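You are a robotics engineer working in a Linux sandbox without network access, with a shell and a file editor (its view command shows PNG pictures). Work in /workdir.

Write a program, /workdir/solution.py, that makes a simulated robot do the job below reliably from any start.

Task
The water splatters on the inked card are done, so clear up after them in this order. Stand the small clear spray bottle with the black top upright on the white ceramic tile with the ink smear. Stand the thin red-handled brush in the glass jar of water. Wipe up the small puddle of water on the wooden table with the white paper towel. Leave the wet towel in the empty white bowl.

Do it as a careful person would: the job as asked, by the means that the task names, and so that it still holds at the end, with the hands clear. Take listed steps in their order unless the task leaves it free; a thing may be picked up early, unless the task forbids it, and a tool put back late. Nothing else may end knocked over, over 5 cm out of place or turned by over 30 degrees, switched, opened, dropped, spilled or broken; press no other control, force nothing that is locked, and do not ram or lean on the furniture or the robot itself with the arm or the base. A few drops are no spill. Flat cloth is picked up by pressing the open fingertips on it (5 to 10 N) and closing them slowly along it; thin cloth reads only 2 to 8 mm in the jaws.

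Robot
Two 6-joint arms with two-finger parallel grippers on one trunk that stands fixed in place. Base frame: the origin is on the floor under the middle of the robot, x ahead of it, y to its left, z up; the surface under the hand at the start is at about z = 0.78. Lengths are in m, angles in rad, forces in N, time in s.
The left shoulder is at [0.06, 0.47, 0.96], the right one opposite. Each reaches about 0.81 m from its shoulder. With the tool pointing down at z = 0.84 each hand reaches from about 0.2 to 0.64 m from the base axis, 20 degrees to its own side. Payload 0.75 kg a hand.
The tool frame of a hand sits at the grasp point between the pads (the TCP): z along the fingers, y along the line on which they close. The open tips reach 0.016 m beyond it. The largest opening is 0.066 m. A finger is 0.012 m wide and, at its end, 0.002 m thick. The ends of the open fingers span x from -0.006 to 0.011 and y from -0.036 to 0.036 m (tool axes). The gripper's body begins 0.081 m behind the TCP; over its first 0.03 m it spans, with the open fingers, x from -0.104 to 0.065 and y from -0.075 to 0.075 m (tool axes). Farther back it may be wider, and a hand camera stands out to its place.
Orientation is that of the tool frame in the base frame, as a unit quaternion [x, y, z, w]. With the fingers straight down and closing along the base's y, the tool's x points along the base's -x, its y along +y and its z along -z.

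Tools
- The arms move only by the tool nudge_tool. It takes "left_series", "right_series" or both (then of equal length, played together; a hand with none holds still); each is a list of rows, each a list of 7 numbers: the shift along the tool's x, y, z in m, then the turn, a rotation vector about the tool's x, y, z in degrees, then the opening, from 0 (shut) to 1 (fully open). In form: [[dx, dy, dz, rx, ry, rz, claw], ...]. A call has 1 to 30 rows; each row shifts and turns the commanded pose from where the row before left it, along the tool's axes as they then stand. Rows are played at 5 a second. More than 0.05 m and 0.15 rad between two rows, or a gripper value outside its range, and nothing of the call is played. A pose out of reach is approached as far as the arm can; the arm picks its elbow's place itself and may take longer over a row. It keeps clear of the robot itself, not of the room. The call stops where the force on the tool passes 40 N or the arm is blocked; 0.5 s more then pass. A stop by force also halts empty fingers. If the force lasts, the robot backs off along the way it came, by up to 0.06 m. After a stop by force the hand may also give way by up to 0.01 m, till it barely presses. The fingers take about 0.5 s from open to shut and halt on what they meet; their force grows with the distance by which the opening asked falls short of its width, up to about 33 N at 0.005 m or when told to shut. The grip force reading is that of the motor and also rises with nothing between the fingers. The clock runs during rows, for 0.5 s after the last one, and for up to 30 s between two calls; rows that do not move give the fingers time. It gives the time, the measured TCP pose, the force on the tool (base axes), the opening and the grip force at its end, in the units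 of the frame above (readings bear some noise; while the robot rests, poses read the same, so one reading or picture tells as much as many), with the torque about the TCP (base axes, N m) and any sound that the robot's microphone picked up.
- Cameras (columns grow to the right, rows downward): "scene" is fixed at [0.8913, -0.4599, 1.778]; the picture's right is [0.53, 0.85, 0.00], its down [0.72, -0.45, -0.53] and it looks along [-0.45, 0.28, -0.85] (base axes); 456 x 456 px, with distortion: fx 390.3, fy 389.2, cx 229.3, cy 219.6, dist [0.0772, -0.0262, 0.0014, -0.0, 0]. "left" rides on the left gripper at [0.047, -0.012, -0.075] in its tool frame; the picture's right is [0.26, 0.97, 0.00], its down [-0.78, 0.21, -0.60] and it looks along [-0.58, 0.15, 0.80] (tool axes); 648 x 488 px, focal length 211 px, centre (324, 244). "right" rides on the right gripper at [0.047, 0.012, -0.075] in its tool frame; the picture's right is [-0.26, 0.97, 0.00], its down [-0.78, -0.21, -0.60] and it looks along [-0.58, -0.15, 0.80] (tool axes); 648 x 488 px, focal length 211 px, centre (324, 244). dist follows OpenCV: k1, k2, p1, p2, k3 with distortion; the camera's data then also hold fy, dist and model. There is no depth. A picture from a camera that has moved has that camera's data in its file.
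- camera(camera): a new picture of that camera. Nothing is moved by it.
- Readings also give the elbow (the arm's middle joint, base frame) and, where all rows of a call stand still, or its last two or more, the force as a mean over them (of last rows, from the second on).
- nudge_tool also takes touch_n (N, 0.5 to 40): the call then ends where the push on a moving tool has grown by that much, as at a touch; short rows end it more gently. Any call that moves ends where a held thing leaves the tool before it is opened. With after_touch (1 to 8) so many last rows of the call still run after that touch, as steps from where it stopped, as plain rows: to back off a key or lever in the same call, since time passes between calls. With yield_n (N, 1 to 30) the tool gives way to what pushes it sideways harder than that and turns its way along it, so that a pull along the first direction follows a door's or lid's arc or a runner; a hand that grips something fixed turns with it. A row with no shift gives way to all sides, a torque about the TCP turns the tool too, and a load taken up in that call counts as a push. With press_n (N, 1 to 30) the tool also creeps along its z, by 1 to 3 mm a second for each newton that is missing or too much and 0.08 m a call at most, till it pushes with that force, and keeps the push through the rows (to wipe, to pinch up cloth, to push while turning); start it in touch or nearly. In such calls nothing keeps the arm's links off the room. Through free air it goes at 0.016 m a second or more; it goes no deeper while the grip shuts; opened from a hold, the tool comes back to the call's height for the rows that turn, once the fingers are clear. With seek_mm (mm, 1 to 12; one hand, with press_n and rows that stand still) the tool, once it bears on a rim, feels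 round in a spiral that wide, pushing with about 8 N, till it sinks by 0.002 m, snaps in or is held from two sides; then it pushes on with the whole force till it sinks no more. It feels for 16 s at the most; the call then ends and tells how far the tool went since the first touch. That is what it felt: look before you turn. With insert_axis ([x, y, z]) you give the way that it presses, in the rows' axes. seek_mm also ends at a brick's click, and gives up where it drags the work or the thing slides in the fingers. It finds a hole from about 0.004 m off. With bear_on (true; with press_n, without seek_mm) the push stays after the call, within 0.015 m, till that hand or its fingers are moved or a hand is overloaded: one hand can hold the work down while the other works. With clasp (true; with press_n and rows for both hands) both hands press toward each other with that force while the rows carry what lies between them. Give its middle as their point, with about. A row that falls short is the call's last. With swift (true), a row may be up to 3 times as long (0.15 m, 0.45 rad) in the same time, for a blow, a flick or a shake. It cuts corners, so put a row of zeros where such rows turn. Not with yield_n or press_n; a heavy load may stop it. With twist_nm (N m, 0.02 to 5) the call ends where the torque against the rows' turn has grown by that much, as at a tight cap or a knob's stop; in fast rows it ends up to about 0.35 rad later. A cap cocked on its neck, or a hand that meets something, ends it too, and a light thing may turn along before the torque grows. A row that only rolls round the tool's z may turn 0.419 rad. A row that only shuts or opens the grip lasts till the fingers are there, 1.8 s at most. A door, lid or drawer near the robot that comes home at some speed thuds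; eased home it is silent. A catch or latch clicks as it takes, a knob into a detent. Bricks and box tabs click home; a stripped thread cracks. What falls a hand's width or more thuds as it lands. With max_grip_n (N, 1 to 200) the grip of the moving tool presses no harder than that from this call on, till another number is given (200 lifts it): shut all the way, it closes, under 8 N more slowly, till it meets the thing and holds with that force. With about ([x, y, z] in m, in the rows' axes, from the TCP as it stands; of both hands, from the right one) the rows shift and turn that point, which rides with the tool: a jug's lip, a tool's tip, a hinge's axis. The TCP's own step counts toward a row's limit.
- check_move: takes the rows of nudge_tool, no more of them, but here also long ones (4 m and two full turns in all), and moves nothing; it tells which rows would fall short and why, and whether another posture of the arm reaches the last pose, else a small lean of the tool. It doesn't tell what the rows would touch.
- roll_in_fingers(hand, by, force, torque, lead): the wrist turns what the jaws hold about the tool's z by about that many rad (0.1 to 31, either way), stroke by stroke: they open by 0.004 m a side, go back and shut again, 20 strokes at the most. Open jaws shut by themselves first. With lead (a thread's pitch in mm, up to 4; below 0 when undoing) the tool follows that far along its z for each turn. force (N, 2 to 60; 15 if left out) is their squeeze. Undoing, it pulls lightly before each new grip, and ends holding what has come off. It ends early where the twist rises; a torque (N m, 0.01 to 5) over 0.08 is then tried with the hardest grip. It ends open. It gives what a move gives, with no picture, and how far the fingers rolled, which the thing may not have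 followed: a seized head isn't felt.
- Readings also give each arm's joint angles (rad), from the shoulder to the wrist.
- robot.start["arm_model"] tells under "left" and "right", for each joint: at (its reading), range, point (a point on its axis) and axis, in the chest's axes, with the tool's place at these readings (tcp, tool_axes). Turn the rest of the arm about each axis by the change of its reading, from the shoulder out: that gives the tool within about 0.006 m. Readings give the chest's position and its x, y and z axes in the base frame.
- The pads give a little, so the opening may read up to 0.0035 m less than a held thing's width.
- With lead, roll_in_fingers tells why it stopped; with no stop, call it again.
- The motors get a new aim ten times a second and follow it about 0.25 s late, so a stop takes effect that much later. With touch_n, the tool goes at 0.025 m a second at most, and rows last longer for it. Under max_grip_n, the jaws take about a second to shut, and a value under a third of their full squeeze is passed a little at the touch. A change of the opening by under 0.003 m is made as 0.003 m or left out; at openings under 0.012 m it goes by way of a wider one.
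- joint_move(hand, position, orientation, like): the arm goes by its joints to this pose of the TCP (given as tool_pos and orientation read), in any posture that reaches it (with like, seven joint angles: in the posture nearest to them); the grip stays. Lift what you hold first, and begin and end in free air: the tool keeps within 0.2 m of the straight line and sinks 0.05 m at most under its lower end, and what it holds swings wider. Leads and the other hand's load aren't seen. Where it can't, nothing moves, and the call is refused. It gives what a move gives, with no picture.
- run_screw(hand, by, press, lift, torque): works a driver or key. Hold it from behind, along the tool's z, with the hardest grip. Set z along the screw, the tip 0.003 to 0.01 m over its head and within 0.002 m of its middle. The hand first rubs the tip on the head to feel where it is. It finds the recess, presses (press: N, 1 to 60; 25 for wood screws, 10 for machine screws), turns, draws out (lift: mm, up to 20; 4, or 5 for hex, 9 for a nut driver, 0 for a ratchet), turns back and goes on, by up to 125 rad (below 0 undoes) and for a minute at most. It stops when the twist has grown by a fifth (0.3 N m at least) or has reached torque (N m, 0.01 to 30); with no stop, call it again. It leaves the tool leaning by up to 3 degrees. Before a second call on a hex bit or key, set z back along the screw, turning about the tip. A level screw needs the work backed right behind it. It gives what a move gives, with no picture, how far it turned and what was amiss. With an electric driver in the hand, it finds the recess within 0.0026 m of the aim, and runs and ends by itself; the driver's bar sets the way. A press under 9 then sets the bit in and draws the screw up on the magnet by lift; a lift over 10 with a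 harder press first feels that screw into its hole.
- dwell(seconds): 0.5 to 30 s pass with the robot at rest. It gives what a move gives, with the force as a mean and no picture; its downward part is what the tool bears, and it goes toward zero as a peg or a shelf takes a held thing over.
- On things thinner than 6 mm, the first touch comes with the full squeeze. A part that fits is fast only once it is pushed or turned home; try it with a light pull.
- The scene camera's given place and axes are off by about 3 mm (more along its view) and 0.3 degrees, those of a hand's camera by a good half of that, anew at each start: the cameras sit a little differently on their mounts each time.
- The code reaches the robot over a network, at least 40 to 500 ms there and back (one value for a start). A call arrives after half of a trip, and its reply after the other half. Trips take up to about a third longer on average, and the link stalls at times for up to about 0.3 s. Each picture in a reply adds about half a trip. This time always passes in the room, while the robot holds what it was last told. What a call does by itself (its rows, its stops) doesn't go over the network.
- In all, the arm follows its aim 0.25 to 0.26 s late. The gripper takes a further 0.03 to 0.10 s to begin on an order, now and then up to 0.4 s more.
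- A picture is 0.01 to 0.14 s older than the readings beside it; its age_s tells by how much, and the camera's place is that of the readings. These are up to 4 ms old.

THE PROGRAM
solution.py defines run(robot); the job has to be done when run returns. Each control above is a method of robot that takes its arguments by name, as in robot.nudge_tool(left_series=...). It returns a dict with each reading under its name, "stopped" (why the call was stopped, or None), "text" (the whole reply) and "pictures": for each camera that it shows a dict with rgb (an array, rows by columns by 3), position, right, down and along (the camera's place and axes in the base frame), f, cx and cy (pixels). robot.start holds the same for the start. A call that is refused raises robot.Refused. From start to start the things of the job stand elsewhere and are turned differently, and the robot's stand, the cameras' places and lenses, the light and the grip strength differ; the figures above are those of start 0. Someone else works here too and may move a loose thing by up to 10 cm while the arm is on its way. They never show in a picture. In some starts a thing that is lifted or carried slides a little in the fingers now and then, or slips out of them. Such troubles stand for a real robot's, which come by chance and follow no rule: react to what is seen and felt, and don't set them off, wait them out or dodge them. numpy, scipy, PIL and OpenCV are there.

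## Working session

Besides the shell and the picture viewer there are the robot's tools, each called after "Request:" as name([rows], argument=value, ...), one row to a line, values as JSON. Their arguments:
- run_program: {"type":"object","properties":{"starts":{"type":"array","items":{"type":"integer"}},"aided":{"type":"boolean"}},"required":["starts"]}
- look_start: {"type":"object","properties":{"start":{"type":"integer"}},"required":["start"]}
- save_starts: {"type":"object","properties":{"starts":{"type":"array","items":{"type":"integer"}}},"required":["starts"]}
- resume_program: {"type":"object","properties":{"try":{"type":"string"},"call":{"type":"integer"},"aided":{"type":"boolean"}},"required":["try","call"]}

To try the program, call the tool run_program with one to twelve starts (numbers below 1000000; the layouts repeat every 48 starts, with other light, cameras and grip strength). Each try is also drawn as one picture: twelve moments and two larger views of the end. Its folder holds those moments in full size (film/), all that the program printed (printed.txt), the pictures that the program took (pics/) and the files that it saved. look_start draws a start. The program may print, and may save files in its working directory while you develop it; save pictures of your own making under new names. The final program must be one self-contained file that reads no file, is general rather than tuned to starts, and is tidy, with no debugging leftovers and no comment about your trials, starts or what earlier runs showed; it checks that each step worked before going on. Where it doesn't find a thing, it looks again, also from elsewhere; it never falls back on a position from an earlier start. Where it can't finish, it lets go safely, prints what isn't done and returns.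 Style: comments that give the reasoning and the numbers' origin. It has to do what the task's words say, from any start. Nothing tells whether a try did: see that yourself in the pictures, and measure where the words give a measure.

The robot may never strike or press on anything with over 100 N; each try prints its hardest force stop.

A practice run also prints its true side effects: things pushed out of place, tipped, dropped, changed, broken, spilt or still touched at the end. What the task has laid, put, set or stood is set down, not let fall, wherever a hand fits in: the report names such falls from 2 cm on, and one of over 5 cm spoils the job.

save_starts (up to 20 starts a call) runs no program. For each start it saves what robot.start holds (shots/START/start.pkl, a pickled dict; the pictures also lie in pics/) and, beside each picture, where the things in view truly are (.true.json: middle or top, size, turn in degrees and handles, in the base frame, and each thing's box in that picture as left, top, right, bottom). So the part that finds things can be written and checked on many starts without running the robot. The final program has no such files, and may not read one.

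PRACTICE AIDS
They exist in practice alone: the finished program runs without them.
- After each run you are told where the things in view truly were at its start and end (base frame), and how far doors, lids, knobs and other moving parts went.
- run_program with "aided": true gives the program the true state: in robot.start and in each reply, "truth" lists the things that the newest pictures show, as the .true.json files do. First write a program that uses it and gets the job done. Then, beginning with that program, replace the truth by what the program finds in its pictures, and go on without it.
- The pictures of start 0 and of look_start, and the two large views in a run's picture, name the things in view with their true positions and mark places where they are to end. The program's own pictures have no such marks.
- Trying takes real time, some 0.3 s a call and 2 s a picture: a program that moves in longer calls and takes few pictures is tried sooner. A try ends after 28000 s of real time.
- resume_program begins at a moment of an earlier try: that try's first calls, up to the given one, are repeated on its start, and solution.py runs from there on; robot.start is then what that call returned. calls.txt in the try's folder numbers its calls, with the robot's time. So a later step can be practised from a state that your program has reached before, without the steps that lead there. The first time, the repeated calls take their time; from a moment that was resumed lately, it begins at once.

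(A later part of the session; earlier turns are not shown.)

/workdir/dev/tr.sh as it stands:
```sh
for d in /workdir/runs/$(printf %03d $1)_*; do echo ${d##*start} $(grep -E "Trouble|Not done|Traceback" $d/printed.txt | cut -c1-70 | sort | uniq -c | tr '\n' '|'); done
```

Request:
run_program(starts=[244,250,213,246,221,223,215,224,232,233,236,225])

```text
start 244: the program ran to its end; ended at 401 s after 200 calls; force stops 0; side effects: palette was pushed out of place; picture: runs/026_start244/film.png
truly, at the start (base frame, m): mister bottle middle [0.42, 0.0, 0.831], turned -90.0 degrees; palette tile middle [0.671, -0.101, 0.783], turned 149.0 degrees; round brush middle [0.221, -0.312, 0.784], turned -92.0 degrees; water jar middle [0.476, -0.149, 0.823], turned 116.0 degrees; paper towel middle [0.62, 0.096, 0.784], its own corners [[0.525, 0.174, 0.785], [0.512, 0.037, 0.784], [0.716, 0.017, 0.785], [0.729, 0.154, 0.787]], 100% lying open; water dish middle [0.355, 0.509, 0.803], turned 66.0 degrees; spray button middle [0.42, 0.0, 0.904], slid to -0.0 (shut 0.0, open 0.006); spray top middle [0.42, 0.0, 0.843], turned -90.0 degrees
truly, at the end (base frame, m): mister bottle middle [0.706, -0.133, 0.838], turned -85.0 degrees; palette tile middle [0.73, -0.118, 0.783], turned 156.0 degrees; round brush middle [0.494, -0.145, 0.859], turned -169.0 degrees; water jar middle [0.476, -0.149, 0.823], turned 116.0 degrees; paper towel middle [0.353, 0.496, 0.796], its own corners [[0.327, 0.44, 0.831], [0.4, 0.507, 0.786], [0.378, 0.569, 0.796], [0.3, 0.509, 0.797]], 26% lying open; water dish middle [0.355, 0.509, 0.803], turned 66.0 degrees
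truly, parts that move: spray button slides from 0 (shut) to 6 (open) mm: -0 at the start, -0 to -0 on the way, -0 at the end; heat tool switch slides from 0 (shut) to 12 (open) mm: 0 at the start, 0 to 0 on the way, 0 at the end; embossing press lever turns from -18 (shut) to 0 (open) degrees: -18 at the start, -18 to -18 on the way, -18 at the end

start 250: the program ran to its end; ended at 424 s after 206 calls; force stops 0; side effects: none; picture: runs/026_start250/film.png
truly, at the start (base frame, m): mister bottle middle [0.42, 0.0, 0.831], turned -90.0 degrees; palette tile middle [0.655, -0.088, 0.783], turned 97.0 degrees; round brush middle [0.215, -0.172, 0.784], turned -91.0 degrees; water jar middle [0.387, -0.106, 0.823], turned -97.0 degrees; paper towel middle [0.62, 0.096, 0.784], its own corners [[0.525, 0.174, 0.785], [0.512, 0.037, 0.784], [0.716, 0.018, 0.785], [0.729, 0.155, 0.787]], 100% lying open; water dish middle [0.361, 0.373, 0.803], turned 28.0 degrees; spray button middle [0.42, 0.0, 0.904], slid to -0.0 (shut 0.0, open 0.006); spray top middle [0.42, 0.0, 0.843], turned -90.0 degrees; heat tool switch middle [0.65, -0.23, 0.834], slid to 0.0 (shut 0.0, open 0.012); heat tool middle [0.687, -0.23, 0.805], turned -90.0 degrees
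truly, at the end (base frame, m): mister bottle middle [0.658, -0.078, 0.838], turned -45.0 degrees; palette tile middle [0.655, -0.088, 0.783], turned 97.0 degrees; round brush middle [0.406, -0.105, 0.859], turned 179.0 degrees; water jar middle [0.387, -0.106, 0.823], turned -97.0 degrees; paper towel middle [0.355, 0.373, 0.798], its own corners [[0.293, 0.337, 0.831], [0.394, 0.32, 0.791], [0.402, 0.427, 0.822], [0.313, 0.382, 0.785]], 27% lying open; water dish middle [0.361, 0.373, 0.803], turned 28.0 degrees
truly, parts that move: spray button slides from 0 (shut) to 6 (open) mm: -0 at the start, -0 to -0 on the way, -0 at the end; heat tool switch slides from 0 (shut) to 12 (open) mm: 0 at the start, 0 to 0 on the way, 0 at the end; embossing press lever turns from -18 (shut) to 0 (open) degrees: -18 at the start, -18 to -18 on the way, -18 at the end

start 213: the program ran to its end; ended at 454 s after 197 calls; force stops 0; side effects: none; picture: runs/026_start213/film.png
truly, at the start (base frame, m): mister bottle middle [0.42, 0.05, 0.831], turned -90.0 degrees; palette tile middle [0.635, -0.057, 0.783], turned -141.0 degrees; round brush middle [0.247, -0.15, 0.784], turned 55.0 degrees; water jar middle [0.37, -0.042, 0.823], turned 138.0 degrees; paper towel middle [0.62, 0.146, 0.784], its own corners [[0.525, 0.224, 0.785], [0.512, 0.087, 0.784], [0.716, 0.067, 0.785], [0.729, 0.204, 0.787]], 100% lying open; water dish middle [0.309, 0.449, 0.803], turned -124.0 degrees; spray button middle [0.42, 0.05, 0.904], slid to -0.0 (shut 0.0, open 0.006); spray top middle [0.42, 0.05, 0.843], turned -90.0 degrees; heat tool switch middle [0.65, -0.18, 0.834], slid to 0.0 (shut 0.0, open 0.012)
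truly, at the end (base frame, m): mister bottle middle [0.632, -0.055, 0.838], turned -12.0 degrees; palette tile middle [0.635, -0.057, 0.783], turned -141.0 degrees; round brush middle [0.386, -0.032, 0.859], turned -161.0 degrees; water jar middle [0.37, -0.042, 0.823], turned 138.0 degrees; paper towel middle [0.306, 0.465, 0.8], its own corners [[0.253, 0.426, 0.788], [0.342, 0.448, 0.788], [0.363, 0.48, 0.786], [0.299, 0.54, 0.836]], 37% lying open; water dish middle [0.309, 0.449, 0.803], turned -124.0 degrees
truly, parts that move: spray button slides from 0 (shut) to 6 (open) mm: -0 at the start, -0 to -0 on the way, -0 at the end; heat tool switch slides from 0 (shut) to 12 (open) mm: 0 at the start, 0 to 0 on the way, 0 at the end; embossing press lever turns from -18 (shut) to 0 (open) degrees: -18 at the start, -18 to -18 on the way, -18 at the end

start 246: the program ran to its end; ended at 371 s after 191 calls; force stops 0; side effects: none; picture: runs/026_start246/film.png
truly, at the start (base frame, m): mister bottle middle [0.42, 0.1, 0.831], turned -90.0 degrees; palette tile middle [0.571, 0.012, 0.783], turned -160.0 degrees; round brush middle [0.318, -0.12, 0.784], turned 166.0 degrees; water jar middle [0.43, -0.029, 0.823], turned 171.0 degrees; paper towel middle [0.62, 0.196, 0.784], its own corners [[0.525, 0.274, 0.785], [0.512, 0.137, 0.784], [0.716, 0.117, 0.785], [0.729, 0.254, 0.787]], 100% lying open; water dish middle [0.402, 0.455, 0.803], turned -2.0 degrees; spray button middle [0.42, 0.1, 0.904], slid to -0.0 (shut 0.0, open 0.006); spray top middle [0.42, 0.1, 0.843], turned -90.0 degrees; heat tool switch middle [0.65, -0.13, 0.834], slid to 0.0 (shut 0.0, open 0.012)
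truly, at the end (base frame, m): mister bottle middle [0.558, 0.008, 0.838], turned -62.0 degrees; palette tile middle [0.571, 0.012, 0.783], turned -160.0 degrees; round brush middle [0.446, -0.02, 0.859], turned -155.0 degrees; water jar middle [0.43, -0.029, 0.823], turned 171.0 degrees; paper towel middle [0.398, 0.456, 0.798], its own corners [[0.351, 0.404, 0.826], [0.463, 0.441, 0.785], [0.455, 0.492, 0.806], [0.35, 0.454, 0.789]], 28% lying open; water dish middle [0.402, 0.455, 0.803], turned -2.0 degrees
truly, parts that move: spray button slides from 0 (shut) to 6 (open) mm: -0 at the start, -0 to -0 on the way, -0 at the end; heat tool switch slides from 0 (shut) to 12 (open) mm: 0 at the start, 0 to 0 on the way, 0 at the end; embossing press lever turns from -18 (shut) to 0 (open) degrees: -18 at the start, -18 to -18 on the way, -18 at the end

start 221: the program ran to its end; ended at 366 s after 180 calls; force stops 0; side effects: none; picture: runs/026_start221/film.png
truly, at the start (base frame, m): mister bottle middle [0.42, 0.0, 0.831], turned -90.0 degrees; palette tile middle [0.653, -0.094, 0.783], turned 45.0 degrees; round brush middle [0.256, -0.135, 0.784], turned 60.0 degrees; water jar middle [0.44, -0.135, 0.823], turned -42.0 degrees; paper towel middle [0.62, 0.096, 0.784], its own corners [[0.525, 0.174, 0.785], [0.512, 0.037, 0.784], [0.716, 0.018, 0.785], [0.729, 0.155, 0.787]], 100% lying open; water dish middle [0.282, 0.375, 0.803], turned 78.0 degrees; spray button middle [0.42, 0.0, 0.904], slid to -0.0 (shut 0.0, open 0.006); spray top middle [0.42, 0.0, 0.843], turned -90.0 degrees; heat tool switch middle [0.65, -0.23, 0.834], slid to 0.0 (shut 0.0, open 0.012); card offcut middle [0.566, 0.437, 0.783], its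 own corners [[0.578, 0.481, 0.783], [0.522, 0.425, 0.783], [0.554, 0.393, 0.783], [0.61, 0.45, 0.783]], 100% lying open; heat tool middle [0.687, -0.23, 0.805], turned -90.0 degrees
truly, at the end (base frame, m): mister bottle middle [0.646, -0.092, 0.838], turned -86.0 degrees; palette tile middle [0.653, -0.094, 0.783], turned 45.0 degrees; round brush middle [0.458, -0.14, 0.859], turned 172.0 degrees; water jar middle [0.44, -0.135, 0.823], turned -42.0 degrees; paper towel middle [0.281, 0.366, 0.795], its own corners [[0.226, 0.344, 0.797], [0.272, 0.343, 0.799], [0.342, 0.404, 0.802], [0.268, 0.417, 0.785]], 21% lying open; water dish middle [0.282, 0.375, 0.803], turned 78.0 degrees
truly, parts that move: spray button slides from 0 (shut) to 6 (open) mm: -0 at the start, -0 to -0 on the way, -0 at the end; heat tool switch slides from 0 (shut) to 12 (open) mm: 0 at the start, 0 to 0 on the way, 0 at the end; embossing press lever turns from -18 (shut) to 0 (open) degrees: -18 at the start, -18 to -18 on the way, -18 at the end

start 223: the program ran to its end; ended at 376 s after 188 calls; force stops 0; side effects: none; picture: runs/026_start223/film.png
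truly, at the start (base frame, m): mister bottle middle [0.42, -0.2, 0.831], turned -90.0 degrees; palette tile middle [0.712, -0.297, 0.783], turned -11.0 degrees; round brush middle [0.238, -0.434, 0.784], turned 108.0 degrees; water jar middle [0.42, -0.385, 0.823], turned -82.0 degrees; paper towel middle [0.62, -0.104, 0.784], its own corners [[0.525, -0.026, 0.785], [0.512, -0.163, 0.784], [0.716, -0.182, 0.785], [0.729, -0.045, 0.787]], 100% lying open; water dish middle [0.4, 0.132, 0.803], turned 168.0 degrees; spray button middle [0.42, -0.2, 0.904], slid to -0.0 (shut 0.0, open 0.006); spray top middle [0.42, -0.2, 0.843], turned -90.0 degrees; card offcut middle [0.566, 0.237, 0.783], its own corners [[0.578, 0.281, 0.783], [0.522, 0.225, 0.783], [0.554, 0.193, 0.783], [0.61, 0.25, 0.783]], 100% lying open
truly, at the end (base frame, m): mister bottle middle [0.712, -0.288, 0.838], turned -76.0 degrees; palette tile middle [0.712, -0.297, 0.783], turned -11.0 degrees; round brush middle [0.435, -0.396, 0.859], turned 143.0 degrees; water jar middle [0.42, -0.385, 0.823], turned -82.0 degrees; paper towel middle [0.402, 0.133, 0.797], its own corners [[0.348, 0.176, 0.807], [0.39, 0.084, 0.832], [0.451, 0.092, 0.785], [0.435, 0.19, 0.808]], 33% lying open; water dish middle [0.4, 0.132, 0.803], turned 168.0 degrees
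truly, parts that move: spray button slides from 0 (shut) to 6 (open) mm: -0 at the start, -0 to -0 on the way, -0 at the end; heat tool switch slides from 0 (shut) to 12 (open) mm: 0 at the start, 0 to 0 on the way, 0 at the end; embossing press lever turns from -18 (shut) to 0 (open) degrees: -18 at the start, -18 to -18 on the way, -18 at the end

start 215: the program ran to its end; ended at 411 s after 206 calls; force stops 0; side effects: none; picture: runs/026_start215/film.png
truly, at the start (base frame, m): mister bottle middle [0.42, -0.2, 0.831], turned -90.0 degrees; palette tile middle [0.716, -0.287, 0.783], turned 62.0 degrees; round brush middle [0.312, -0.416, 0.784], turned -116.0 degrees; water jar middle [0.429, -0.403, 0.823], turned 19.0 degrees; paper towel middle [0.62, -0.104, 0.784], its own corners [[0.525, -0.026, 0.785], [0.512, -0.163, 0.784], [0.716, -0.183, 0.785], [0.729, -0.046, 0.787]], 100% lying open; water dish middle [0.295, 0.276, 0.803], turned 87.0 degrees; spray button middle [0.42, -0.2, 0.904], slid to -0.0 (shut 0.0, open 0.006); spray top middle [0.42, -0.2, 0.843], turned -90.0 degrees; card offcut middle [0.566, 0.237, 0.783], its own corners [[0.578, 0.281, 0.783], [0.522, 0.225, 0.783], [0.554, 0.193, 0.783], [0.61, 0.25, 0.783]], 100% lying open; heat tool switch middle [0.65, -0.43, 0.834], slid to 0.0 (shut 0.0, open 0.012)
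truly, at the end (base frame, m): mister bottle middle [0.704, -0.284, 0.838], turned -147.0 degrees; palette tile middle [0.716, -0.287, 0.783], turned 62.0 degrees; round brush middle [0.446, -0.41, 0.859], turned 153.0 degrees; water jar middle [0.429, -0.403, 0.823], turned 19.0 degrees; paper towel middle [0.295, 0.286, 0.796], its own corners [[0.24, 0.307, 0.794], [0.295, 0.231, 0.789], [0.343, 0.291, 0.834], [0.332, 0.335, 0.814]], 29% lying open; water dish middle [0.295, 0.276, 0.803], turned 87.0 degrees
truly, parts that move: spray button slides from 0 (shut) to 6 (open) mm: -0 at the start, -0 to -0 on the way, -0 at the end; heat tool switch slides from 0 (shut) to 12 (open) mm: 0 at the start, 0 to 0 on the way, 0 at the end; embossing press lever turns from -18 (shut) to 0 (open) degrees: -18 at the start, -18 to -18 on the way, -18 at the end

start 224: the program ran to its end; ended at 338 s after 165 calls; force stops 0; side effects: none; picture: runs/026_start224/film.png
truly, at the start (base frame, m): mister bottle middle [0.42, -0.2, 0.831], turned -90.0 degrees; palette tile middle [0.7, -0.31, 0.783], turned 105.0 degrees; round brush middle [0.378, -0.452, 0.784], turned 14.0 degrees; water jar middle [0.302, -0.347, 0.823], turned 97.0 degrees; paper towel middle [0.62, -0.104, 0.784], its own corners [[0.525, -0.026, 0.785], [0.512, -0.163, 0.784], [0.716, -0.183, 0.785], [0.729, -0.046, 0.787]], 100% lying open; water dish middle [0.411, 0.302, 0.803], turned -82.0 degrees; spray button middle [0.42, -0.2, 0.904], slid to -0.0 (shut 0.0, open 0.006); spray top middle [0.42, -0.2, 0.843], turned -90.0 degrees; heat tool switch middle [0.65, -0.43, 0.834], slid to 0.0 (shut 0.0, open 0.012); heat tool middle [0.687, -0.43, 0.805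], turned -90.0 degrees
truly, at the end (base frame, m): mister bottle middle [0.695, -0.303, 0.838], turned -162.0 degrees; palette tile middle [0.7, -0.31, 0.783], turned 105.0 degrees; round brush middle [0.312, -0.364, 0.859], turned 132.0 degrees; water jar middle [0.302, -0.347, 0.823], turned 97.0 degrees; paper towel middle [0.408, 0.302, 0.797], its own corners [[0.353, 0.329, 0.796], [0.396, 0.239, 0.835], [0.466, 0.337, 0.802], [0.427, 0.352, 0.83]], 34% lying open; water dish middle [0.411, 0.302, 0.803], turned -82.0 degrees
truly, parts that move: spray button slides from 0 (shut) to 6 (open) mm: -0 at the start, -0 to -0 on the way, -0 at the end; heat tool switch slides from 0 (shut) to 12 (open) mm: 0 at the start, 0 to 0 on the way, 0 at the end; embossing press lever turns from -18 (shut) to 0 (open) degrees: -18 at the start, -18 to -18 on the way, -18 at the end

start 232: the program ran to its end; ended at 475 s after 194 calls; force stops 0; side effects: none; picture: runs/026_start232/film.png
truly, at the start (base frame, m): mister bottle middle [0.42, 0.05, 0.831], turned -90.0 degrees; palette tile middle [0.618, -0.03, 0.783], turned -113.0 degrees; round brush middle [0.233, -0.133, 0.784], turned -73.0 degrees; water jar middle [0.437, -0.186, 0.823], turned -83.0 degrees; paper towel middle [0.62, 0.146, 0.784], its own corners [[0.525, 0.224, 0.785], [0.512, 0.087, 0.784], [0.716, 0.067, 0.785], [0.729, 0.204, 0.787]], 100% lying open; water dish middle [0.336, 0.57, 0.803], turned 125.0 degrees; spray button middle [0.42, 0.05, 0.904], slid to -0.0 (shut 0.0, open 0.006); spray top middle [0.42, 0.05, 0.843], turned -90.0 degrees; card offcut middle [0.566, 0.487, 0.783], its own corners [[0.579, 0.531, 0.783], [0.522, 0.475,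 0.783], [0.554, 0.443, 0.783], [0.61, 0.5, 0.783]], 100% lying open; ink pad lid middle [0.59, 0.568, 0.8], turned 73.0 degrees; ink pad middle [0.59, 0.568, 0.792], turned 73.0 degrees; inked card middle [0.721, 0.359, 0.784], its own corners [[0.641, 0.396, 0.785], [0.664, 0.291, 0.786], [0.801, 0.321, 0.786], [0.778, 0.427, 0.785]], 100% lying open; craft sheet middle [0.721, 0.356, 0.783], its own corners [[0.541, 0.435, 0.783], [0.574, 0.225, 0.784], [0.901, 0.276, 0.783], [0.868, 0.487, 0.783]], 100% lying open; heat tool switch middle [0.65, -0.18, 0.834], slid to 0.0 (shut 0.0, open 0.012)
truly, at the end (base frame, m): mister bottle middle [0.619, -0.028, 0.838], turned -96.0 degrees; palette tile middle [0.618, -0.03, 0.783], turned -113.0 degrees; round brush middle [0.456, -0.188, 0.859], turned 177.0 degrees; water jar middle [0.437, -0.186, 0.823], turned -83.0 degrees; paper towel middle [0.33, 0.568, 0.8], its own corners [[0.373, 0.625, 0.805], [0.269, 0.583, 0.81], [0.327, 0.535, 0.789], [0.379, 0.522, 0.808]], 32% lying open; water dish middle [0.336, 0.57, 0.803], turned 125.0 degrees
truly, parts that move: spray button slides from 0 (shut) to 6 (open) mm: -0 at the start, -0 to -0 on the way, -0 at the end; heat tool switch slides from 0 (shut) to 12 (open) mm: 0 at the start, 0 to 0 on the way, 0 at the end; embossing press lever turns from -18 (shut) to 0 (open) degrees: -18 at the start, -18 to -18 on the way, -18 at the end

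start 233: the program ran to its end; ended at 394 s after 189 calls; force stops 0; side effects: none; picture: runs/026_start233/film.png
truly, at the start (base frame, m): mister bottle middle [0.42, -0.2, 0.831], turned -90.0 degrees; palette tile middle [0.728, -0.295, 0.783], turned -150.0 degrees; round brush middle [0.242, -0.383, 0.784], turned -70.0 degrees; water jar middle [0.488, -0.274, 0.823], turned -159.0 degrees; paper towel middle [0.62, -0.104, 0.784], its own corners [[0.525, -0.026, 0.785], [0.512, -0.163, 0.784], [0.716, -0.183, 0.785], [0.729, -0.046, 0.787]], 100% lying open; water dish middle [0.372, 0.308, 0.803], turned -75.0 degrees; spray button middle [0.42, -0.2, 0.904], slid to -0.0 (shut 0.0, open 0.006); spray top middle [0.42, -0.2, 0.843], turned -90.0 degrees; card offcut middle [0.566, 0.237, 0.783], its own corners [[0.578, 0.281, 0.783], [0.522, 0.225, 0.783], [0.554, 0.193, 0.783], [0.61, 0.25, 0.783]], 100% lying open
truly, at the end (base frame, m): mister bottle middle [0.723, -0.286, 0.838], turned -77.0 degrees; palette tile middle [0.728, -0.295, 0.783], turned -150.0 degrees; round brush middle [0.501, -0.26, 0.859], turned -132.0 degrees; water jar middle [0.488, -0.274, 0.823], turned -159.0 degrees; paper towel middle [0.371, 0.31, 0.796], its own corners [[0.307, 0.293, 0.817], [0.362, 0.244, 0.785], [0.426, 0.292, 0.786], [0.369, 0.371, 0.785]], 35% lying open; water dish middle [0.372, 0.308, 0.803], turned -75.0 degrees
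truly, parts that move: spray button slides from 0 (shut) to 6 (open) mm: -0 at the start, -0 to -0 on the way, -0 at the end; heat tool switch slides from 0 (shut) to 12 (open) mm: 0 at the start, 0 to 0 on the way, 0 at the end; embossing press lever turns from -18 (shut) to 0 (open) degrees: -18 at the start, -18 to -18 on the way, -18 at the end

start 236: the program ran to its end; ended at 412 s after 192 calls; force stops 0; side effects: none; picture: runs/026_start236/film.png
truly, at the start (base frame, m): mister bottle middle [0.42, -0.2, 0.831], turned -90.0 degrees; palette tile middle [0.692, -0.3, 0.783], turned -72.0 degrees; round brush middle [0.307, -0.385, 0.784], turned 177.0 degrees; water jar middle [0.416, -0.316, 0.823], turned 40.0 degrees; paper towel middle [0.62, -0.104, 0.784], its own corners [[0.525, -0.026, 0.785], [0.512, -0.163, 0.784], [0.716, -0.182, 0.785], [0.729, -0.045, 0.787]], 100% lying open; water dish middle [0.35, 0.324, 0.803], turned -91.0 degrees; spray button middle [0.42, -0.2, 0.904], slid to -0.0 (shut 0.0, open 0.006); spray top middle [0.42, -0.2, 0.843], turned -90.0 degrees; heat tool switch middle [0.65, -0.43, 0.834], slid to 0.0 (shut 0.0, open 0.012); heat tool middle [0.687, -0.43, 0.805], turned -90.0 degrees; card offcut middle [0.566, 0.237, 0.783], its own corners [[0.578, 0.281, 0.783], [0.522, 0.225, 0.783], [0.554, 0.193, 0.783], [0.61, 0.25, 0.783]], 100% lying open; heat tool cord middle [0.722, -0.548, 0.807]
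truly, at the end (base frame, m): mister bottle middle [0.691, -0.294, 0.838], turned -76.0 degrees; palette tile middle [0.692, -0.3, 0.783], turned -72.0 degrees; round brush middle [0.424, -0.299, 0.859], turned -127.0 degrees; water jar middle [0.416, -0.316, 0.823], turned 40.0 degrees; paper towel middle [0.341, 0.328, 0.794], its own corners [[0.303, 0.327, 0.785], [0.313, 0.27, 0.816], [0.413, 0.319, 0.796], [0.361, 0.394, 0.82]], 39% lying open; water dish middle [0.35, 0.324, 0.803], turned -91.0 degrees
truly, parts that move: spray button slides from 0 (shut) to 6 (open) mm: -0 at the start, -0 to -0 on the way, -0 at the end; heat tool switch slides from 0 (shut) to 12 (open) mm: 0 at the start, 0 to 0 on the way, 0 at the end; embossing press lever turns from -18 (shut) to 0 (open) degrees: -18 at the start, -18 to -18 on the way, -18 at the end

start 225: the program ran to its end; ended at 361 s after 166 calls; force stops 0; side effects: none; picture: runs/026_start225/film.png
truly, at the start (base frame, m): mister bottle middle [0.42, -0.2, 0.831], turned -90.0 degrees; palette tile middle [0.669, -0.308, 0.783], turned 69.0 degrees; round brush middle [0.369, -0.371, 0.784], turned 111.0 degrees; water jar middle [0.463, -0.313, 0.823], turned 60.0 degrees; paper towel middle [0.62, -0.104, 0.784], its own corners [[0.525, -0.026, 0.785], [0.512, -0.163, 0.784], [0.716, -0.183, 0.785], [0.729, -0.046, 0.787]], 100% lying open; water dish middle [0.387, 0.297, 0.803], turned -146.0 degrees; spray button middle [0.42, -0.2, 0.904], slid to -0.0 (shut 0.0, open 0.006); spray top middle [0.42, -0.2, 0.843], turned -90.0 degrees; card offcut middle [0.566, 0.237, 0.783], its own corners [[0.578, 0.281, 0.783], [0.522, 0.225, 0.783], [0.554, 0.193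, 0.783], [0.61, 0.25, 0.783]], 100% lying open
truly, at the end (base frame, m): mister bottle middle [0.66, -0.306, 0.838], turned -88.0 degrees; palette tile middle [0.669, -0.308, 0.783], turned 69.0 degrees; round brush middle [0.481, -0.319, 0.859], turned 162.0 degrees; water jar middle [0.463, -0.313, 0.823], turned 60.0 degrees; paper towel middle [0.383, 0.289, 0.797], its own corners [[0.35, 0.265, 0.785], [0.371, 0.222, 0.831], [0.454, 0.303, 0.807], [0.398, 0.341, 0.837]], 33% lying open; water dish middle [0.387, 0.297, 0.803], turned -146.0 degrees
truly, parts that move: spray button slides from 0 (shut) to 6 (open) mm: -0 at the start, -0 to -0 on the way, -0 at the end; heat tool switch slides from 0 (shut) to 12 (open) mm: 0 at the start, 0 to 0 on the way, 0 at the end; embossing press lever turns from -18 (shut) to 0 (open) degrees: -18 at the start, -18 to -18 on the way, -18 at the end
```

```bash
cd /workdir/dev; sh tr.sh 26; cut -c1-220 ../runs/026_start244/printed.txt | head -150
```

```text
213 1 Trouble: a pose is out of reach|
215 1 Trouble: the brush is no longer where it was|
221 1 Trouble: the brush is no longer where it was|
223
224
225
232
233
236
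244 1 Trouble: the bottle is not in the jaws| 1 Trouble: the tile has been moved|
246
250 1 Trouble: the bottle is not in the jaws|
#1 2s r move [ 0.17 -0.27  1.04] err [-1  1  0] 0.6 lean 1 q[ 1.1 -0.4  2.1  0.   1.5  0.4] F[6 8 6] o0.0660
#2 6s l move [0.36 0.42 1.02] err [ 0 -1 -2] 0.6 lean 1 q[ 0.2 -0.2  1.9  0.   1.4 -1.1] F[16 -4  6] o0.0660
#4 9s l move [0.5  0.25 1.  ] err [-2  0  0] 0.5 lean 20 q[ 0.3  0.5  1.1  0.3  1.5 -1.6] F[-22   8  -7] o0.0660
#6 14s l move [0.47 0.1  1.  ] err [1 1 0] 0.6 lean 25 q[ 0.8  0.4  1.2 -0.2  1.1  0.5] F[ 17 -18   4] o0.0660
#8 16s l move [0.33 0.05 1.  ] err [ 0 -1  0] 0.3 lean 20 q[ 1.1  0.5  1.1 -0.3  1.5  1.5] F[-9 22 -7] o0.0660
   faults l [ 0.1  0.7 -0.6  0.7 -0.1 -2.4 -0.8 -0.4  0.1] [ 1.  3.  0.  1. -1. -0.]
#10 25s l move [0.17 0.27 1.04] err [ 0  0 -2] 0.6 lean 0 q[ 1.1 -0.4  2.1 -0.   1.5  0.4] F[  5 -12   4] o0.0660
#11 28s r move [ 0.36 -0.42  1.02] err [-1 -1 -2] 0.6 lean 1 q[ 0.2 -0.2  1.9  0.   1.4 -1.1] F[-11  -1  -5] o0.0660
#13 31s r move [ 0.5  -0.25  1.  ] err [1 0 0] 0.3 lean 20 q[ 0.3  0.5  1.1  0.3  1.5 -1.6] F[-19  -6  -6] o0.0660
#15 35s r move [ 0.47 -0.1   1.  ] err [-1 -2  4] 0.5 lean 25 q[ 0.8  0.4  1.3 -0.2  1.1  0.5] F[9 9 1] o0.0660
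#17 38s r move [ 0.33 -0.05  1.  ] err [ 0  2 -4] 0.5 lean 20 q[ 1.1  0.5  1.1 -0.4  1.5  1.5] F[ -8 -19  -6] o0.0660
   faults r [ 0.6  0.4 -0.9 -2.  -1.8  0.5  0.1 -0.3  0.6] [-7. -1. -0.  0.  1.  1.]
   #18 note bottle True 0.866 [ 0.421 -0.002  0.78 ] [0. 0. 1.] 
   #18 note jar True 0.601 [ 0.478 -0.153  0.78 ]  
   #18 note bowl True 0.667 [0.355 0.502 0.78 ]  
   #18 note tile True 0.855 [ 0.67  -0.105  0.78 ]  
   #18 note brush True 0.773 [ 0.219 -0.322  0.78 ] [0.045 0.999 0.   ] 
   #18 note puddle True 1.106 [0.4   0.182 0.78 ]  
   #18 note towel True 0.026 [0.616 0.096 0.78 ]  
#19 72s r move [ 0.384 -0.049  1.02 ] err [ 1 -2  0] 0.6 lean 17 q[ 0.9  0.4  1.2  0.   1.3 -0. ] F[14 18  6] o0.0660
   faults r [ 0.5  0.4 -0.8 -1.9 -1.9  0.4  0.1 -0.4  0.5] [-7. -1. -0.  0.  1.  1.]
   #21 note tile True 0.893 [ 0.668 -0.108  0.78 ]  
   #21 note bottle True 0.911 [ 0.42  -0.005  0.78 ] [0. 0. 1.] 
#22 76s r move [ 0.344 -0.027  1.02 ] err [-2  1  1] 0.2 lean 53 q[ 1.2  0.3  1.6 -0.9  0.9  1.4] F[ 6 17  1] o0.0660
#23 78s r move [ 0.344 -0.027  0.919] err [ 3 -1 -2] 0.4 lean 52 q[ 1.2  0.4  1.8 -1.2  0.8  1.8] F[-1  4  5] o0.0660
   #24 refind bottle 1.04 c [ 0.431 -0.006  0.831] foot [ 0.431 -0.006  0.779] d [11. -1. -4.] ang 0.0 tilt 0 
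#25 81s r move [ 0.4   -0.015  0.878] err [0 2 2] 0.2 lean 53 q[ 1.1  0.6  1.6 -1.2  0.7  1.8] F[ -8 -13   3] o0.0660
   #26 refind bottle 0.91 c [ 0.43  -0.004  0.83 ] foot [ 0.43  -0.004  0.778] d [-1.  1. -1.] ang 0.0 tilt 0 
#27 83s r move [ 0.43  -0.004  0.853] err [-1  0 -1] 0.3 lean 53 q[ 1.1  0.7  1.5 -1.3  0.7  1.8] F[ -8 -13   5] o0.0660
   #28 refind bottle 0.93 c [ 0.429 -0.004  0.831] foot [ 0.429 -0.004  0.78 ] d [-1.  0.  1.] ang 0.0 tilt 0 
#29 86s r jaws (0.0, 4) {'max_grip_n': 25} [ 0.431 -0.003  0.854] q[ 1.1  0.7  1.5 -1.3  0.7  1.8] F[-5 -7  4] o0.0287
#30 88s r move [ 0.431 -0.003  0.894] err [ 0 -4 -2] 0.8 lean 52 q[ 1.1  0.6  1.5 -1.2  0.7  1.6] F[-1  3 -7] o0.0244
#31 92s r move [ 0.667 -0.108  0.892] err [-2  5 -1] 0.8 lean 52 q[ 0.6  0.9  1.  -0.5  0.5  0.6] F[-21 -12   3] o0.0244
#32 95s l move [0.576 0.125 1.02 ] err [-2  0  1] 0.4 lean 51 q[ 0.4  0.5  1.2  0.8  0.9 -1.1] F[-20   8  -3] o0.0660
   #35 note tile True 0.785 [ 0.728 -0.123  0.78 ]  
Trouble: the tile has been moved
#36 98s l jaws (1.0, 2) {} [0.576 0.125 1.023] q[ 0.4  0.5  1.2  0.8  0.9 -1.1] F[-17   7  -2] o0.0660
#37 99s r jaws (0.0, 2) {} [ 0.667 -0.102  0.892] q[ 0.6  0.9  1.  -0.5  0.5  0.6] F[-13  -7   2] o0.0241
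#38 100s r move [ 0.667 -0.102  0.894] err [ 0  0 -4] 0.3 lean 52 q[ 0.6  0.9  1.  -0.5  0.5  0.6] F[-4 -2 -5] o0.0241
#39 103s l move [0.17 0.27 1.04] err [ 1 -1 -2] 0.5 lean 1 q[ 1.1 -0.4  2.1 -0.   1.5  0.4] F[  6 -11   4] o0.0660
#40 105s r move [ 0.718 -0.127  0.892] err [-2  1  6] 0.4 lean 53 q[ 0.5  1.1  0.6  0.   0.6 -0. ] F[-29 -13   2] o0.0241
#41 109s l move [0.541 0.043 1.02 ] err [-2  1 -1] 0.9 lean 50 q[ 0.7  0.5  1.3 -0.   0.5  0.1] F[-15  14  -3] o0.0660
   #44 refind bottle 0.72 c [ 0.705 -0.131  0.861] foot [ 0.685 -0.142  0.815] d [-32. -16.  -8.] ang 26.4 tilt 26 
#45 112s r move [ 0.718 -0.127  0.889] err [ 5 -3 15] 1.6 lean 75 q[ 0.5  1.   1.  -0.1 -0.1  0.1] F[ 7  2 10] o0.0205
Trouble: the bottle is not in the jaws
#49 114s l jaws (1.0, 2) {} [0.541 0.043 1.02 ] q[ 0.7  0.5  1.3 -0.   0.5  0.1] F[-11   8   0] o0.0660
#50 116s r jaws (0.0, 2) {} [ 0.722 -0.129  0.904] q[ 0.5  1.   1.  -0.  -0.1  0. ] F[ 0 -1  9] o0.0198
#51 117s r jaws (0.5, 2) {} [ 0.722 -0.128  0.902] q[ 0.5  1.   1.  -0.  -0.1  0.1] F[-2  0 10] o0.0330
#52 119s r move [ 0.679 -0.151  0.916] err [ -1  -2 -11] 1.6 lean 74 q[ 0.5  0.8  1.4  0.  -0.3  0. ] F[19  9 -7] o0.0330
#53 123s l move [0.17 0.27 1.04] err [-1  2 -3] 0.6 lean 1 q[ 1.1 -0.4  2.1 -0.   1.5  0.4] F[  7 -11   4] o0.0660
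#54 124s r move [ 0.679 -0.153  1.02 ] err [-3  5 -1]  lean 74 q[ 0.5  0.6  1.3 -0.1 -0.   0.1] F[-1 -1 -8] o0.0330
#55 127s r move [ 0.572 -0.208  1.02 ] err [ 1 -2 -1] 0.6 lean 40 q[ 0.5  0.3  1.4  0.   0.7 -0. ] F[ 6  3 -5] o0.0660
   faults r [ 0.5  0.2 -0.8 -2.  -2.1  0.3  0.3  0.2  0.6] [-7. -0. -1.  1.  1.  0.]
   #57 note tile True 0.806 [ 0.728 -0.123  0.78 ]  
   #57 note bottle True 0.809 [ 0.708 -0.138  0.78 ] [0. 0. 1.] 
#58 131s r move [ 0.205 -0.336  1.02 ] err [ 0 -1  0] 0.3 lean 7 q[ 0.7 -0.6  2.3  0.   1.4 -0. ] F[8 5 3] o0.0660
   faults r [ 0.5  0.3 -0.9 -2.  -2.   0.3  0.4 -0.   0.4] [-8. -1. -0.  1.  1.  0.]
   #60 note jar True 0.613 [ 0.478 -0.153  0.78 ]  
   #60 note brush True 0.969 [ 0.221 -0.317  0.78 ] [0.031 1.    0.   ] 
#61 138s r move [ 0.249 -0.248  1.02 ] err [-1  2 -1] 0.3 lean 30 q[ 0.9  0.1  1.6 -0.   1.9 -0.7] F[ -9 -11  -6] o0.0251
#62 140s r move [ 0.249 -0.248  0.87 ] err [0 0 0] 0.7 lean 30 q[ 0.9  0.3  1.9 -0.   1.5 -0.7] F[2 4 6] o0.0251
   #63 refind brush 1.06 c [ 0.221 -0.319  0.784] foot [ 0.218 -0.405  0.784] d [-0. -2.  0.] ang 0.4 tilt 90 
#64 142s r move [ 0.229 -0.284  0.83 ] err [1 0 0] 0.4 lean 29 q[ 0.9  0.3  2.1 -0.   1.3 -0.7] F[ 8 11 -4] o0.0251
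   #65 refind brush 1.02 c [ 0.222 -0.317  0.784] foot [ 0.218 -0.403  0.784] d [0. 2. 0.] ang 0.3 tilt 90 
#66 144s r move [ 0.23  -0.282  0.806] err [ 0 -2  0] 0.2 lean 29 q[ 0.9  0.4  2.1 -0.   1.2 -0.7] F[2 0 6] o0.0251
   #67 refind brush 1.00 c [ 0.222 -0.321  0.784] foot [ 0.219 -0.407  0.784] d [ 1. -4.  0.] ang 0.6 tilt 90 
#68 146s r jaws (0.21, 2) {} [ 0.229 -0.284  0.805] q[ 0.9  0.4  2.1 -0.   1.2 -0.7] F[3 2 3] o0.0139
#69 148s r jaws (0.21, 4) {'press': 3} [ 0.229 -0.283  0.801] q[ 0.9  0.4  2.1 -0.   1.2 -0.7] F[0 0 5] o0.0139
#70 149s r jaws (0.21, 4) {'press': 3} [ 0.229 -0.283  0.799] q[ 0.9  0.4  2.1 -0.   1.2 -0.7] F[ 3  3 13] o0.0139
#71 151s r jaws (0.21, 4) {'press': 3} [ 0.229 -0.283  0.799] q[ 0.9  0.4  2.1 -0.   1.2 -0.7] F[4 4 9] o0.0139
#72 153s r jaws (0.0, 1) {'press': 3, 'max_grip_n': 200} [ 0.229 -0.284  0.798] q[ 0.9  0.4  2.1 -0.   1.2 -0.7] F[-2 -3 11] o0.0066
#73 154s r move [ 0.229 -0.284  0.806] err [ 0  0 -2] 0.0 lean 30 q[ 0.9  0.4  2.1 -0.   1.2 -0.7] F[  4   4 -10] o0.0066
#74 156s r move [ 0.309 -0.284  0.804] err [-1  1  1] 0.5 lean 30 q[ 0.7  0.5  1.9 -0.1  1.3 -0.8] F[-9 -7  3] o0.0066
#75 157s r jaws (0.0, 4) {'press': 2} [ 0.309 -0.282  0.805] q[ 0.7  0.5  1.9 -0.1  1.3 -0.8] F[-6 -2  4] o0.0066
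#76 158s r jaws (0.0, 4) {'press': 2} [ 0.309 -0.281  0.804] q[ 0.7  0.5  1.9 -0.1  1.3 -0.8] F[-2 -2  5] o0.0066
#77 160s r jaws (0.0, 4) {'press': 2} [ 0.309 -0.281  0.802] q[ 0.7  0.5  1.9 -0.1  1.3 -0.8] F[-1  0  7] o0.0066
#78 161s r jaws (0.0, 4) {'press': 2} [ 0.309 -0.281  0.801] q[ 0.7  0.5  1.9 -0.1  1.3 -0.8] F[-3 -1  5] o0.0066
#79 162s r jaws (0.0, 4) {'press': 2} [ 0.309 -0.282  0.799] q[ 0.7  0.5  1.9 -0.1  1.3 -0.8] F[-2 -1  5] o0.0066
#80 163s r jaws (0.0, 4) {'press': 2} [ 0.309 -0.282  0.798] q[ 0.7  0.5  1.9 -0.1  1.3 -0.8] F[-2  0  7] o0.0066
#81 164s r jaws (0.0, 4) {'press': 2} [ 0.309 -0.282  0.798] q[ 0.7  0.5  1.9 -0.1  1.3 -0.8] F[-2 -1  8] o0.0066
#82 166s r jaws (0.43, 5) {} [ 0.304 -0.281  0.8  ] q[ 0.7  0.5  1.9 -0.1  1.3 -0.8] F[-9 -1 18] o0.0254
#83 168s r move [ 0.331 -0.249  0.867] err [ 0 -1 -5] 1.1 lean 28 q[ 0.7  0.5  1.7 -0.1  1.5 -0.8] F[-2 -2 -9] o0.0281
#84 170s r move [ 0.331 -0.251  1.02 ] err [ 1  1 -1]  lean 29 q[ 0.7  0.3  1.4 -0.1  2.  -0.9] F[-1  1 -7] o0.0281
#85 173s r move [ 0.261 -0.318  1.02 ] err [-1 -1  2] 0.8 lean 18 q[ 0.6 -0.5  2.2  0.1  1.2 -0. ] F[7 7 6] o0.0660
   faults r [ 0.5  0.3 -0.9 -2.  -2.   0.3  0.5 -0.1  0.4] [-8. -1. -0.  1.  1.  0.]
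   #87 note jar True 0.597 [ 0.475 -0.15   0.78 ]  
   #87 note brush True 1.019 [ 0.299 -0.315  0.78 ] [0.049 0.999 0.   ] 
#88 181s r move [ 0.302 -0.248  1.02 ] err [ 2  0 -2] 0.4 lean 25 q[ 0.9  0.1  1.6 -0.2  1.8 -0.7] F[ -9 -12  -6] o0.0248
#89 182s r move [ 0.302 -0.248  0.87 ] err [-1  0  2] 0.4 lean 25 q[ 0.9  0.3  1.9 -0.2  1.4 -0.5] F[1 2 5] o0.0248
   #90 refind brush 1.04 c [ 0.3   -0.317  0.784] foot [ 0.295 -0.403  0.784] d [ 0. -1.  0.] ang 0.4 tilt 90 
#91 185s r move [ 0.302 -0.284  0.827] err [ 2 -1 -2] 0.3 lean 25 q[ 0.8  0.4  2.  -0.3  1.2 -0.5] F[1 4 5] o0.0248
   #92 refind brush 0.95 c [ 0.301 -0.316  0.784] foot [ 0.296 -0.402  0.784] d [1. 1. 0.] ang 0.1 tilt 90 
#93 186s r move [ 0.303 -0.283  0.803] err [ 0 -2  1] 0.2 lean 25 q[ 0.8  0.4  2.  -0.3  1.1 -0.5] F[4 3 6] o0.0248
   #94 refind brush 0.97 c [ 0.301 -0.32   0.784] foot [ 0.297 -0.405  0.784] d [ 1. -3.  0.] ang 0.5 tilt 90 
#95 188s r jaws (0.21, 2) {} [ 0.302 -0.285  0.802] q[ 0.8  0.4  2.  -0.3  1.1 -0.5] F[2 2 4] o0.0139
#96 190s r jaws (0.21, 4) {'press': 3} [ 0.302 -0.284  0.797] q[ 0.8  0.4  2.  -0.3  1.1 -0.5] F[1 3 8] o0.0139
#97 192s r jaws (0.21, 4) {'press': 3} [ 0.302 -0.284  0.797] q[ 0.8  0.4  2.  -0.3  1.1 -0.5] F[ 2  4 10] o0.0139
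#98 193s r jaws (0.0, 1) {'press': 3, 'max_grip_n': 200} [ 0.302 -0.284  0.797] q[ 0.8  0.4  2.  -0.3  1.1 -0.5] F[1 2 9] o0.0066
#99 195s r move [ 0.302 -0.284  0.857] err [0 1 0] 0.5 lean 25 q[ 0.8  0.3  2.  -0.2  1.3 -0.6] F[-1  0 -9] o0.0066
#100 197s r move [ 0.301 -0.283  1.02 ] err [-1  0 -1]  lean 25 q[ 0.8  0.1  1.7 -0.2  1.8 -0.7] F[-1  0 -8] o0.0066
#101 201s r move [ 0.512 -0.141  1.021] err [ 2 -1  2] 0.3 lean 50 q[ 0.7  0.3  1.6 -0.7  0.7  1. ] F[-9 -7  1] o0.0066
#102 205s l move [0.437 0.097 1.02 ] err [-3 -2 -1] 0.8 lean 51 q[ 0.6  0.2  1.6  0.9  0.8 -1.3] F[-14  10  -2] o0.0660
   #105 note jar True 0.626 [ 0.475 -0.158  0.78 ]  
   #105 refind brush 1.14 c [ 0.515 -0.147  0.99 ] foot [ 0.498 -0.151  0.906] d [ 2. -5.  3.] ang 3.0 tilt 12 
#106 207s r move [ 0.507 -0.15   1.002] err [-1 -1  3] 0.5 lean 50 q[ 0.7  0.3  1.7 -0.7  0.6  1. ] F[12 14  0] o0.0066
   #109 note jar True 0.604 [ 0.473 -0.158  0.78 ]  
   #109 refind brush 1.17 c [ 0.504 -0.156  0.969] foot [ 0.485 -0.161  0.885] d [-3. -6.  0.] ang 1.1 tilt 13 
#110 210s r move [ 0.491 -0.153  0.949] err [-1  2 -4] 0.4 lean 49 q[ 0.8  0.3  1.8 -1.   0.5  1.3] F[2 2 6] o0.0066
   #113 refind brush 0.92 c [ 0.487 -0.157  0.904] foot [ 0.466 -0.162  0.821] d [-5. -7. -4.] ang 0.6 tilt 15 
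#114 213s r move [ 0.48  -0.156  0.91 ] err [ 0 -1  1] 0.3 lean 49 q[ 0.8  0.3  1.9 -1.2  0.5  1.6] F[1 2 5] o0.0066
#115 216s r jaws (0.43, 5) {} [ 0.478 -0.156  0.908] q[ 0.8  0.3  1.9 -1.2  0.5  1.6] F[-5 -5  3] o0.0284
#116 218s r move [ 0.422 -0.17   0.964] err [ 2 -1  5] 1.0 lean 50 q[ 0.9  0.1  2.  -1.   0.6  1.5] F[11  9 -3] o0.0284
#117 222s l move [0.17 0.27 1.04] err [ 0  0 -2] 0.6 lean 1 q[ 1.1 -0.4  2.1 -0.   1.5  0.4] F[  7 -11   4] o0.0660
#118 223s r move [ 0.424 -0.172  1.02 ] err [-2  1  0]  lean 50 q[ 0.9  0.   1.9 -0.8  0.7  1.2] F[  0   0 -10] o0.0284
#119 226s r move [ 0.432 -0.192  1.02 ] err [ 1  0 -3] 0.7 lean 17 q[ 0.6  0.2  1.5  0.   1.2 -0. ] F[-14  -9  -6] o0.0653
   faults r [ 0.5  0.3 -0.9 -2.  -2.   0.3  0.5 -0.1  0.4] [-8. -1. -0.  1.  1.  0.]
   #121 note brush True 0.752 [ 0.492 -0.149  0.78 ] [0.519 0.093 0.85 ] 
#122 233s r move [ 0.17 -0.27  1.04] err [ 2 -2 -1] 0.7 lean 1 q[ 1.  -0.4  2.1  0.   1.5  0.3] F[6 9 4] o0.0653
#123 235s l move [0.354 0.221 1.02 ] err [-1  1 -1] 0.6 lean 17 q[ 0.7 -0.1  1.9 -0.   1.1  0.1] F[-12   8  -5] o0.0660
   faults l [ 0.1  0.9 -0.8  0.7  0.  -2.4 -0.8 -0.6  0.1] [ 1.  4.  1.  0. -1. -0.]
   water 27.875
#126 238s l move [0.525 0.157 1.02 ] err [ 0 -1  2] 0.1 lean 29 q[ 0.6  0.4  1.3 -0.   1.   0.1] F[-16  10  -5] o0.0660
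   faults l [ 0.1  0.9 -0.8  0.7 -0.  -2.5 -1.  -0.4  0.4] [ 1.  4.  0.  1. -0. -1.]
   #128 note towel True 0.028 [0.619 0.094 0.78 ]  
#129 240s l move [0.565 0.128 1.02 ] err [ 0  0 -3] 0.7 lean 32 q[ 0.5  0.6  1.   0.2  1.1 -0.3] F[-22  14  -8] o0.0660
#130 242s l move [0.608 0.102 0.871] err [ 3 -1  4] 0.5 lean 32 q[ 0.5  0.9  0.9  0.2  0.8 -0.4] F[-18  12   2] o0.0660
#131 244s l move [0.608 0.102 0.813] err [ 0  1 -1] 0.4 lean 32 q[ 0.5  0.9  1.   0.2  0.7 -0.4] F[1 0 5] o0.0660
#133 246s l jaws (1.0, 4) {'press': 6} [0.61  0.101 0.805] q[ 0.5  1.   1.   0.2  0.7 -0.4] F[ 0  2 11] o0.0660
#134 248s l jaws (1.0, 4) {'press': 6} [0.609 0.1   0.804] q[ 0.6  1.   1.   0.2  0.7 -0.4] F[-7  6 10] o0.0660
#135 250s l jaws (1.0, 4) {'press': 6} [0.609 0.1   0.804] q[ 0.6  1.   1.   0.2  0.7 -0.4] F[-9  6 12] o0.0660
#136 254s l jaws (0.0, 10) {'press': 6, 'max_grip_n': 200} [0.61  0.097 0.805] q[ 0.6  1.   1.   0.3  0.6 -0.4] F[-10   8  12] o0.0017
#137 259s l move [0.58  0.115 0.985] err [  0   2 -13] 2.0 lean 32 q[ 0.6  0.7  1.   0.2  1.  -0.3] F[-1  1 -9] o0.0017
#138 260s l move [0.563 0.128 1.02 ] err [1 0 0]  lean 32 q[ 0.6  0.6  1.   0.2  1.1 -0.3] F[ 19 -11   2] o0.0017
#139 263s l move [0.4   0.182 1.02 ] err [-1 -2  1] 0.7 lean 35 q[ 0.9  0.   1.8 -0.5  0.9  1. ] F[ 12 -13   2] o0.0017
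#140 267s l move [0.4   0.182 0.811] err [-2  2 -1] 0.7 lean 33 q[ 0.9  0.4  2.1 -1.1  0.4  1.7] F[-2  2  5] o0.0017
#141 269s l jaws (0.5257575757575758, 5) {} [0.399 0.185 0.809] q[ 0.9  0.4  2.1 -1.1  0.4  1.7] F[-1  0  6] o0.0347
#142 271s l move [0.355 0.192 0.877] err [0 0 0] 0.6 lean 34 q[ 1.   0.1  2.2 -0.9  0.6  1.5] F[ 10 -11  -7] o0.0347
#143 273s l move [0.355 0.191 1.02 ] err [ 0  2 -1]  lean 33 q[ 1.  -0.1  1.9 -0.5  0.9  1.1] F[  0   0 -10] o0.0347
#144 276s l move [0.352 0.223 1.02 ] err [ 0 -2  2] 0.4 lean 18 q[ 0.7 -0.1  1.9 -0.   1.1  0.1] F[ 2 -3 -7] o0.0657
   faults l [ 0.   1.  -1.   0.7  0.1 -2.6 -0.8 -0.6  0.4] [-0.  4.  1.  0. -0. -1.]
   #146 note towel True 0.013 [0.403 0.184 0.78 ]  
#147 278s l move [0.406 0.175 1.02 ] err [ 0  1 -2] 0.4 lean 0 q[ 0.7  0.3  1.3 -0.   1.6 -0.5] F[-15  12  -8] o0.0657
#148 280s l move [0.406 0.175 0.868] err [3 1 0] 0.2 lean 0 q[ 0.7  0.5  1.6 -0.   1.1 -0.5] F[ 4 -2  5] o0.0657
#149 282s l move [0.406 0.175 0.81 ] err [-2 -2  0] 0.2 lean 0 q[ 0.7  0.6  1.6 -0.   1.  -0.5] F[ 4 -3  6] o0.0657
#151 284s l jaws (1.0, 4) {'press': 6} [0.405 0.173 0.797] q[ 0.7  0.6  1.6 -0.   0.9 -0.5] F[ 5 -3 12] o0.0657
#152 286s l jaws (1.0, 4) {'press': 6} [0.405 0.173 0.797] q[ 0.7  0.6  1.6 -0.   0.9 -0.5] F[ 3 -1 11] o0.0657
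#153 295s l jaws (0.0, 10) {'press': 6, 'max_grip_n': 200} [0.404 0.17  0.797] q[ 0.7  0.6  1.6 -0.   0.9 -0.5] F[-1 -1 12] o0.0030
#154 300s l move [0.404 0.17  0.977] err [-1  1 -5] 1.1 lean 0 q[ 0.7  0.4  1.4 -0.   1.4 -0.5] F[-1  0 -9] o0.0026
#155 301s l move [0.403 0.171 1.02 ] err [ 0  0 -1]  lean 0 q[ 0.7  0.3  1.3 -0.   1.6 -0.5] F[-1  0 -9] o0.0026
#156 302s l move [0.408 0.175 1.02 ] err [2 4 3] 0.5 lean 1 q[ 0.7  0.3  1.2 -0.   1.6  0. ] F[ 4 -4 -4] o0.0026
```

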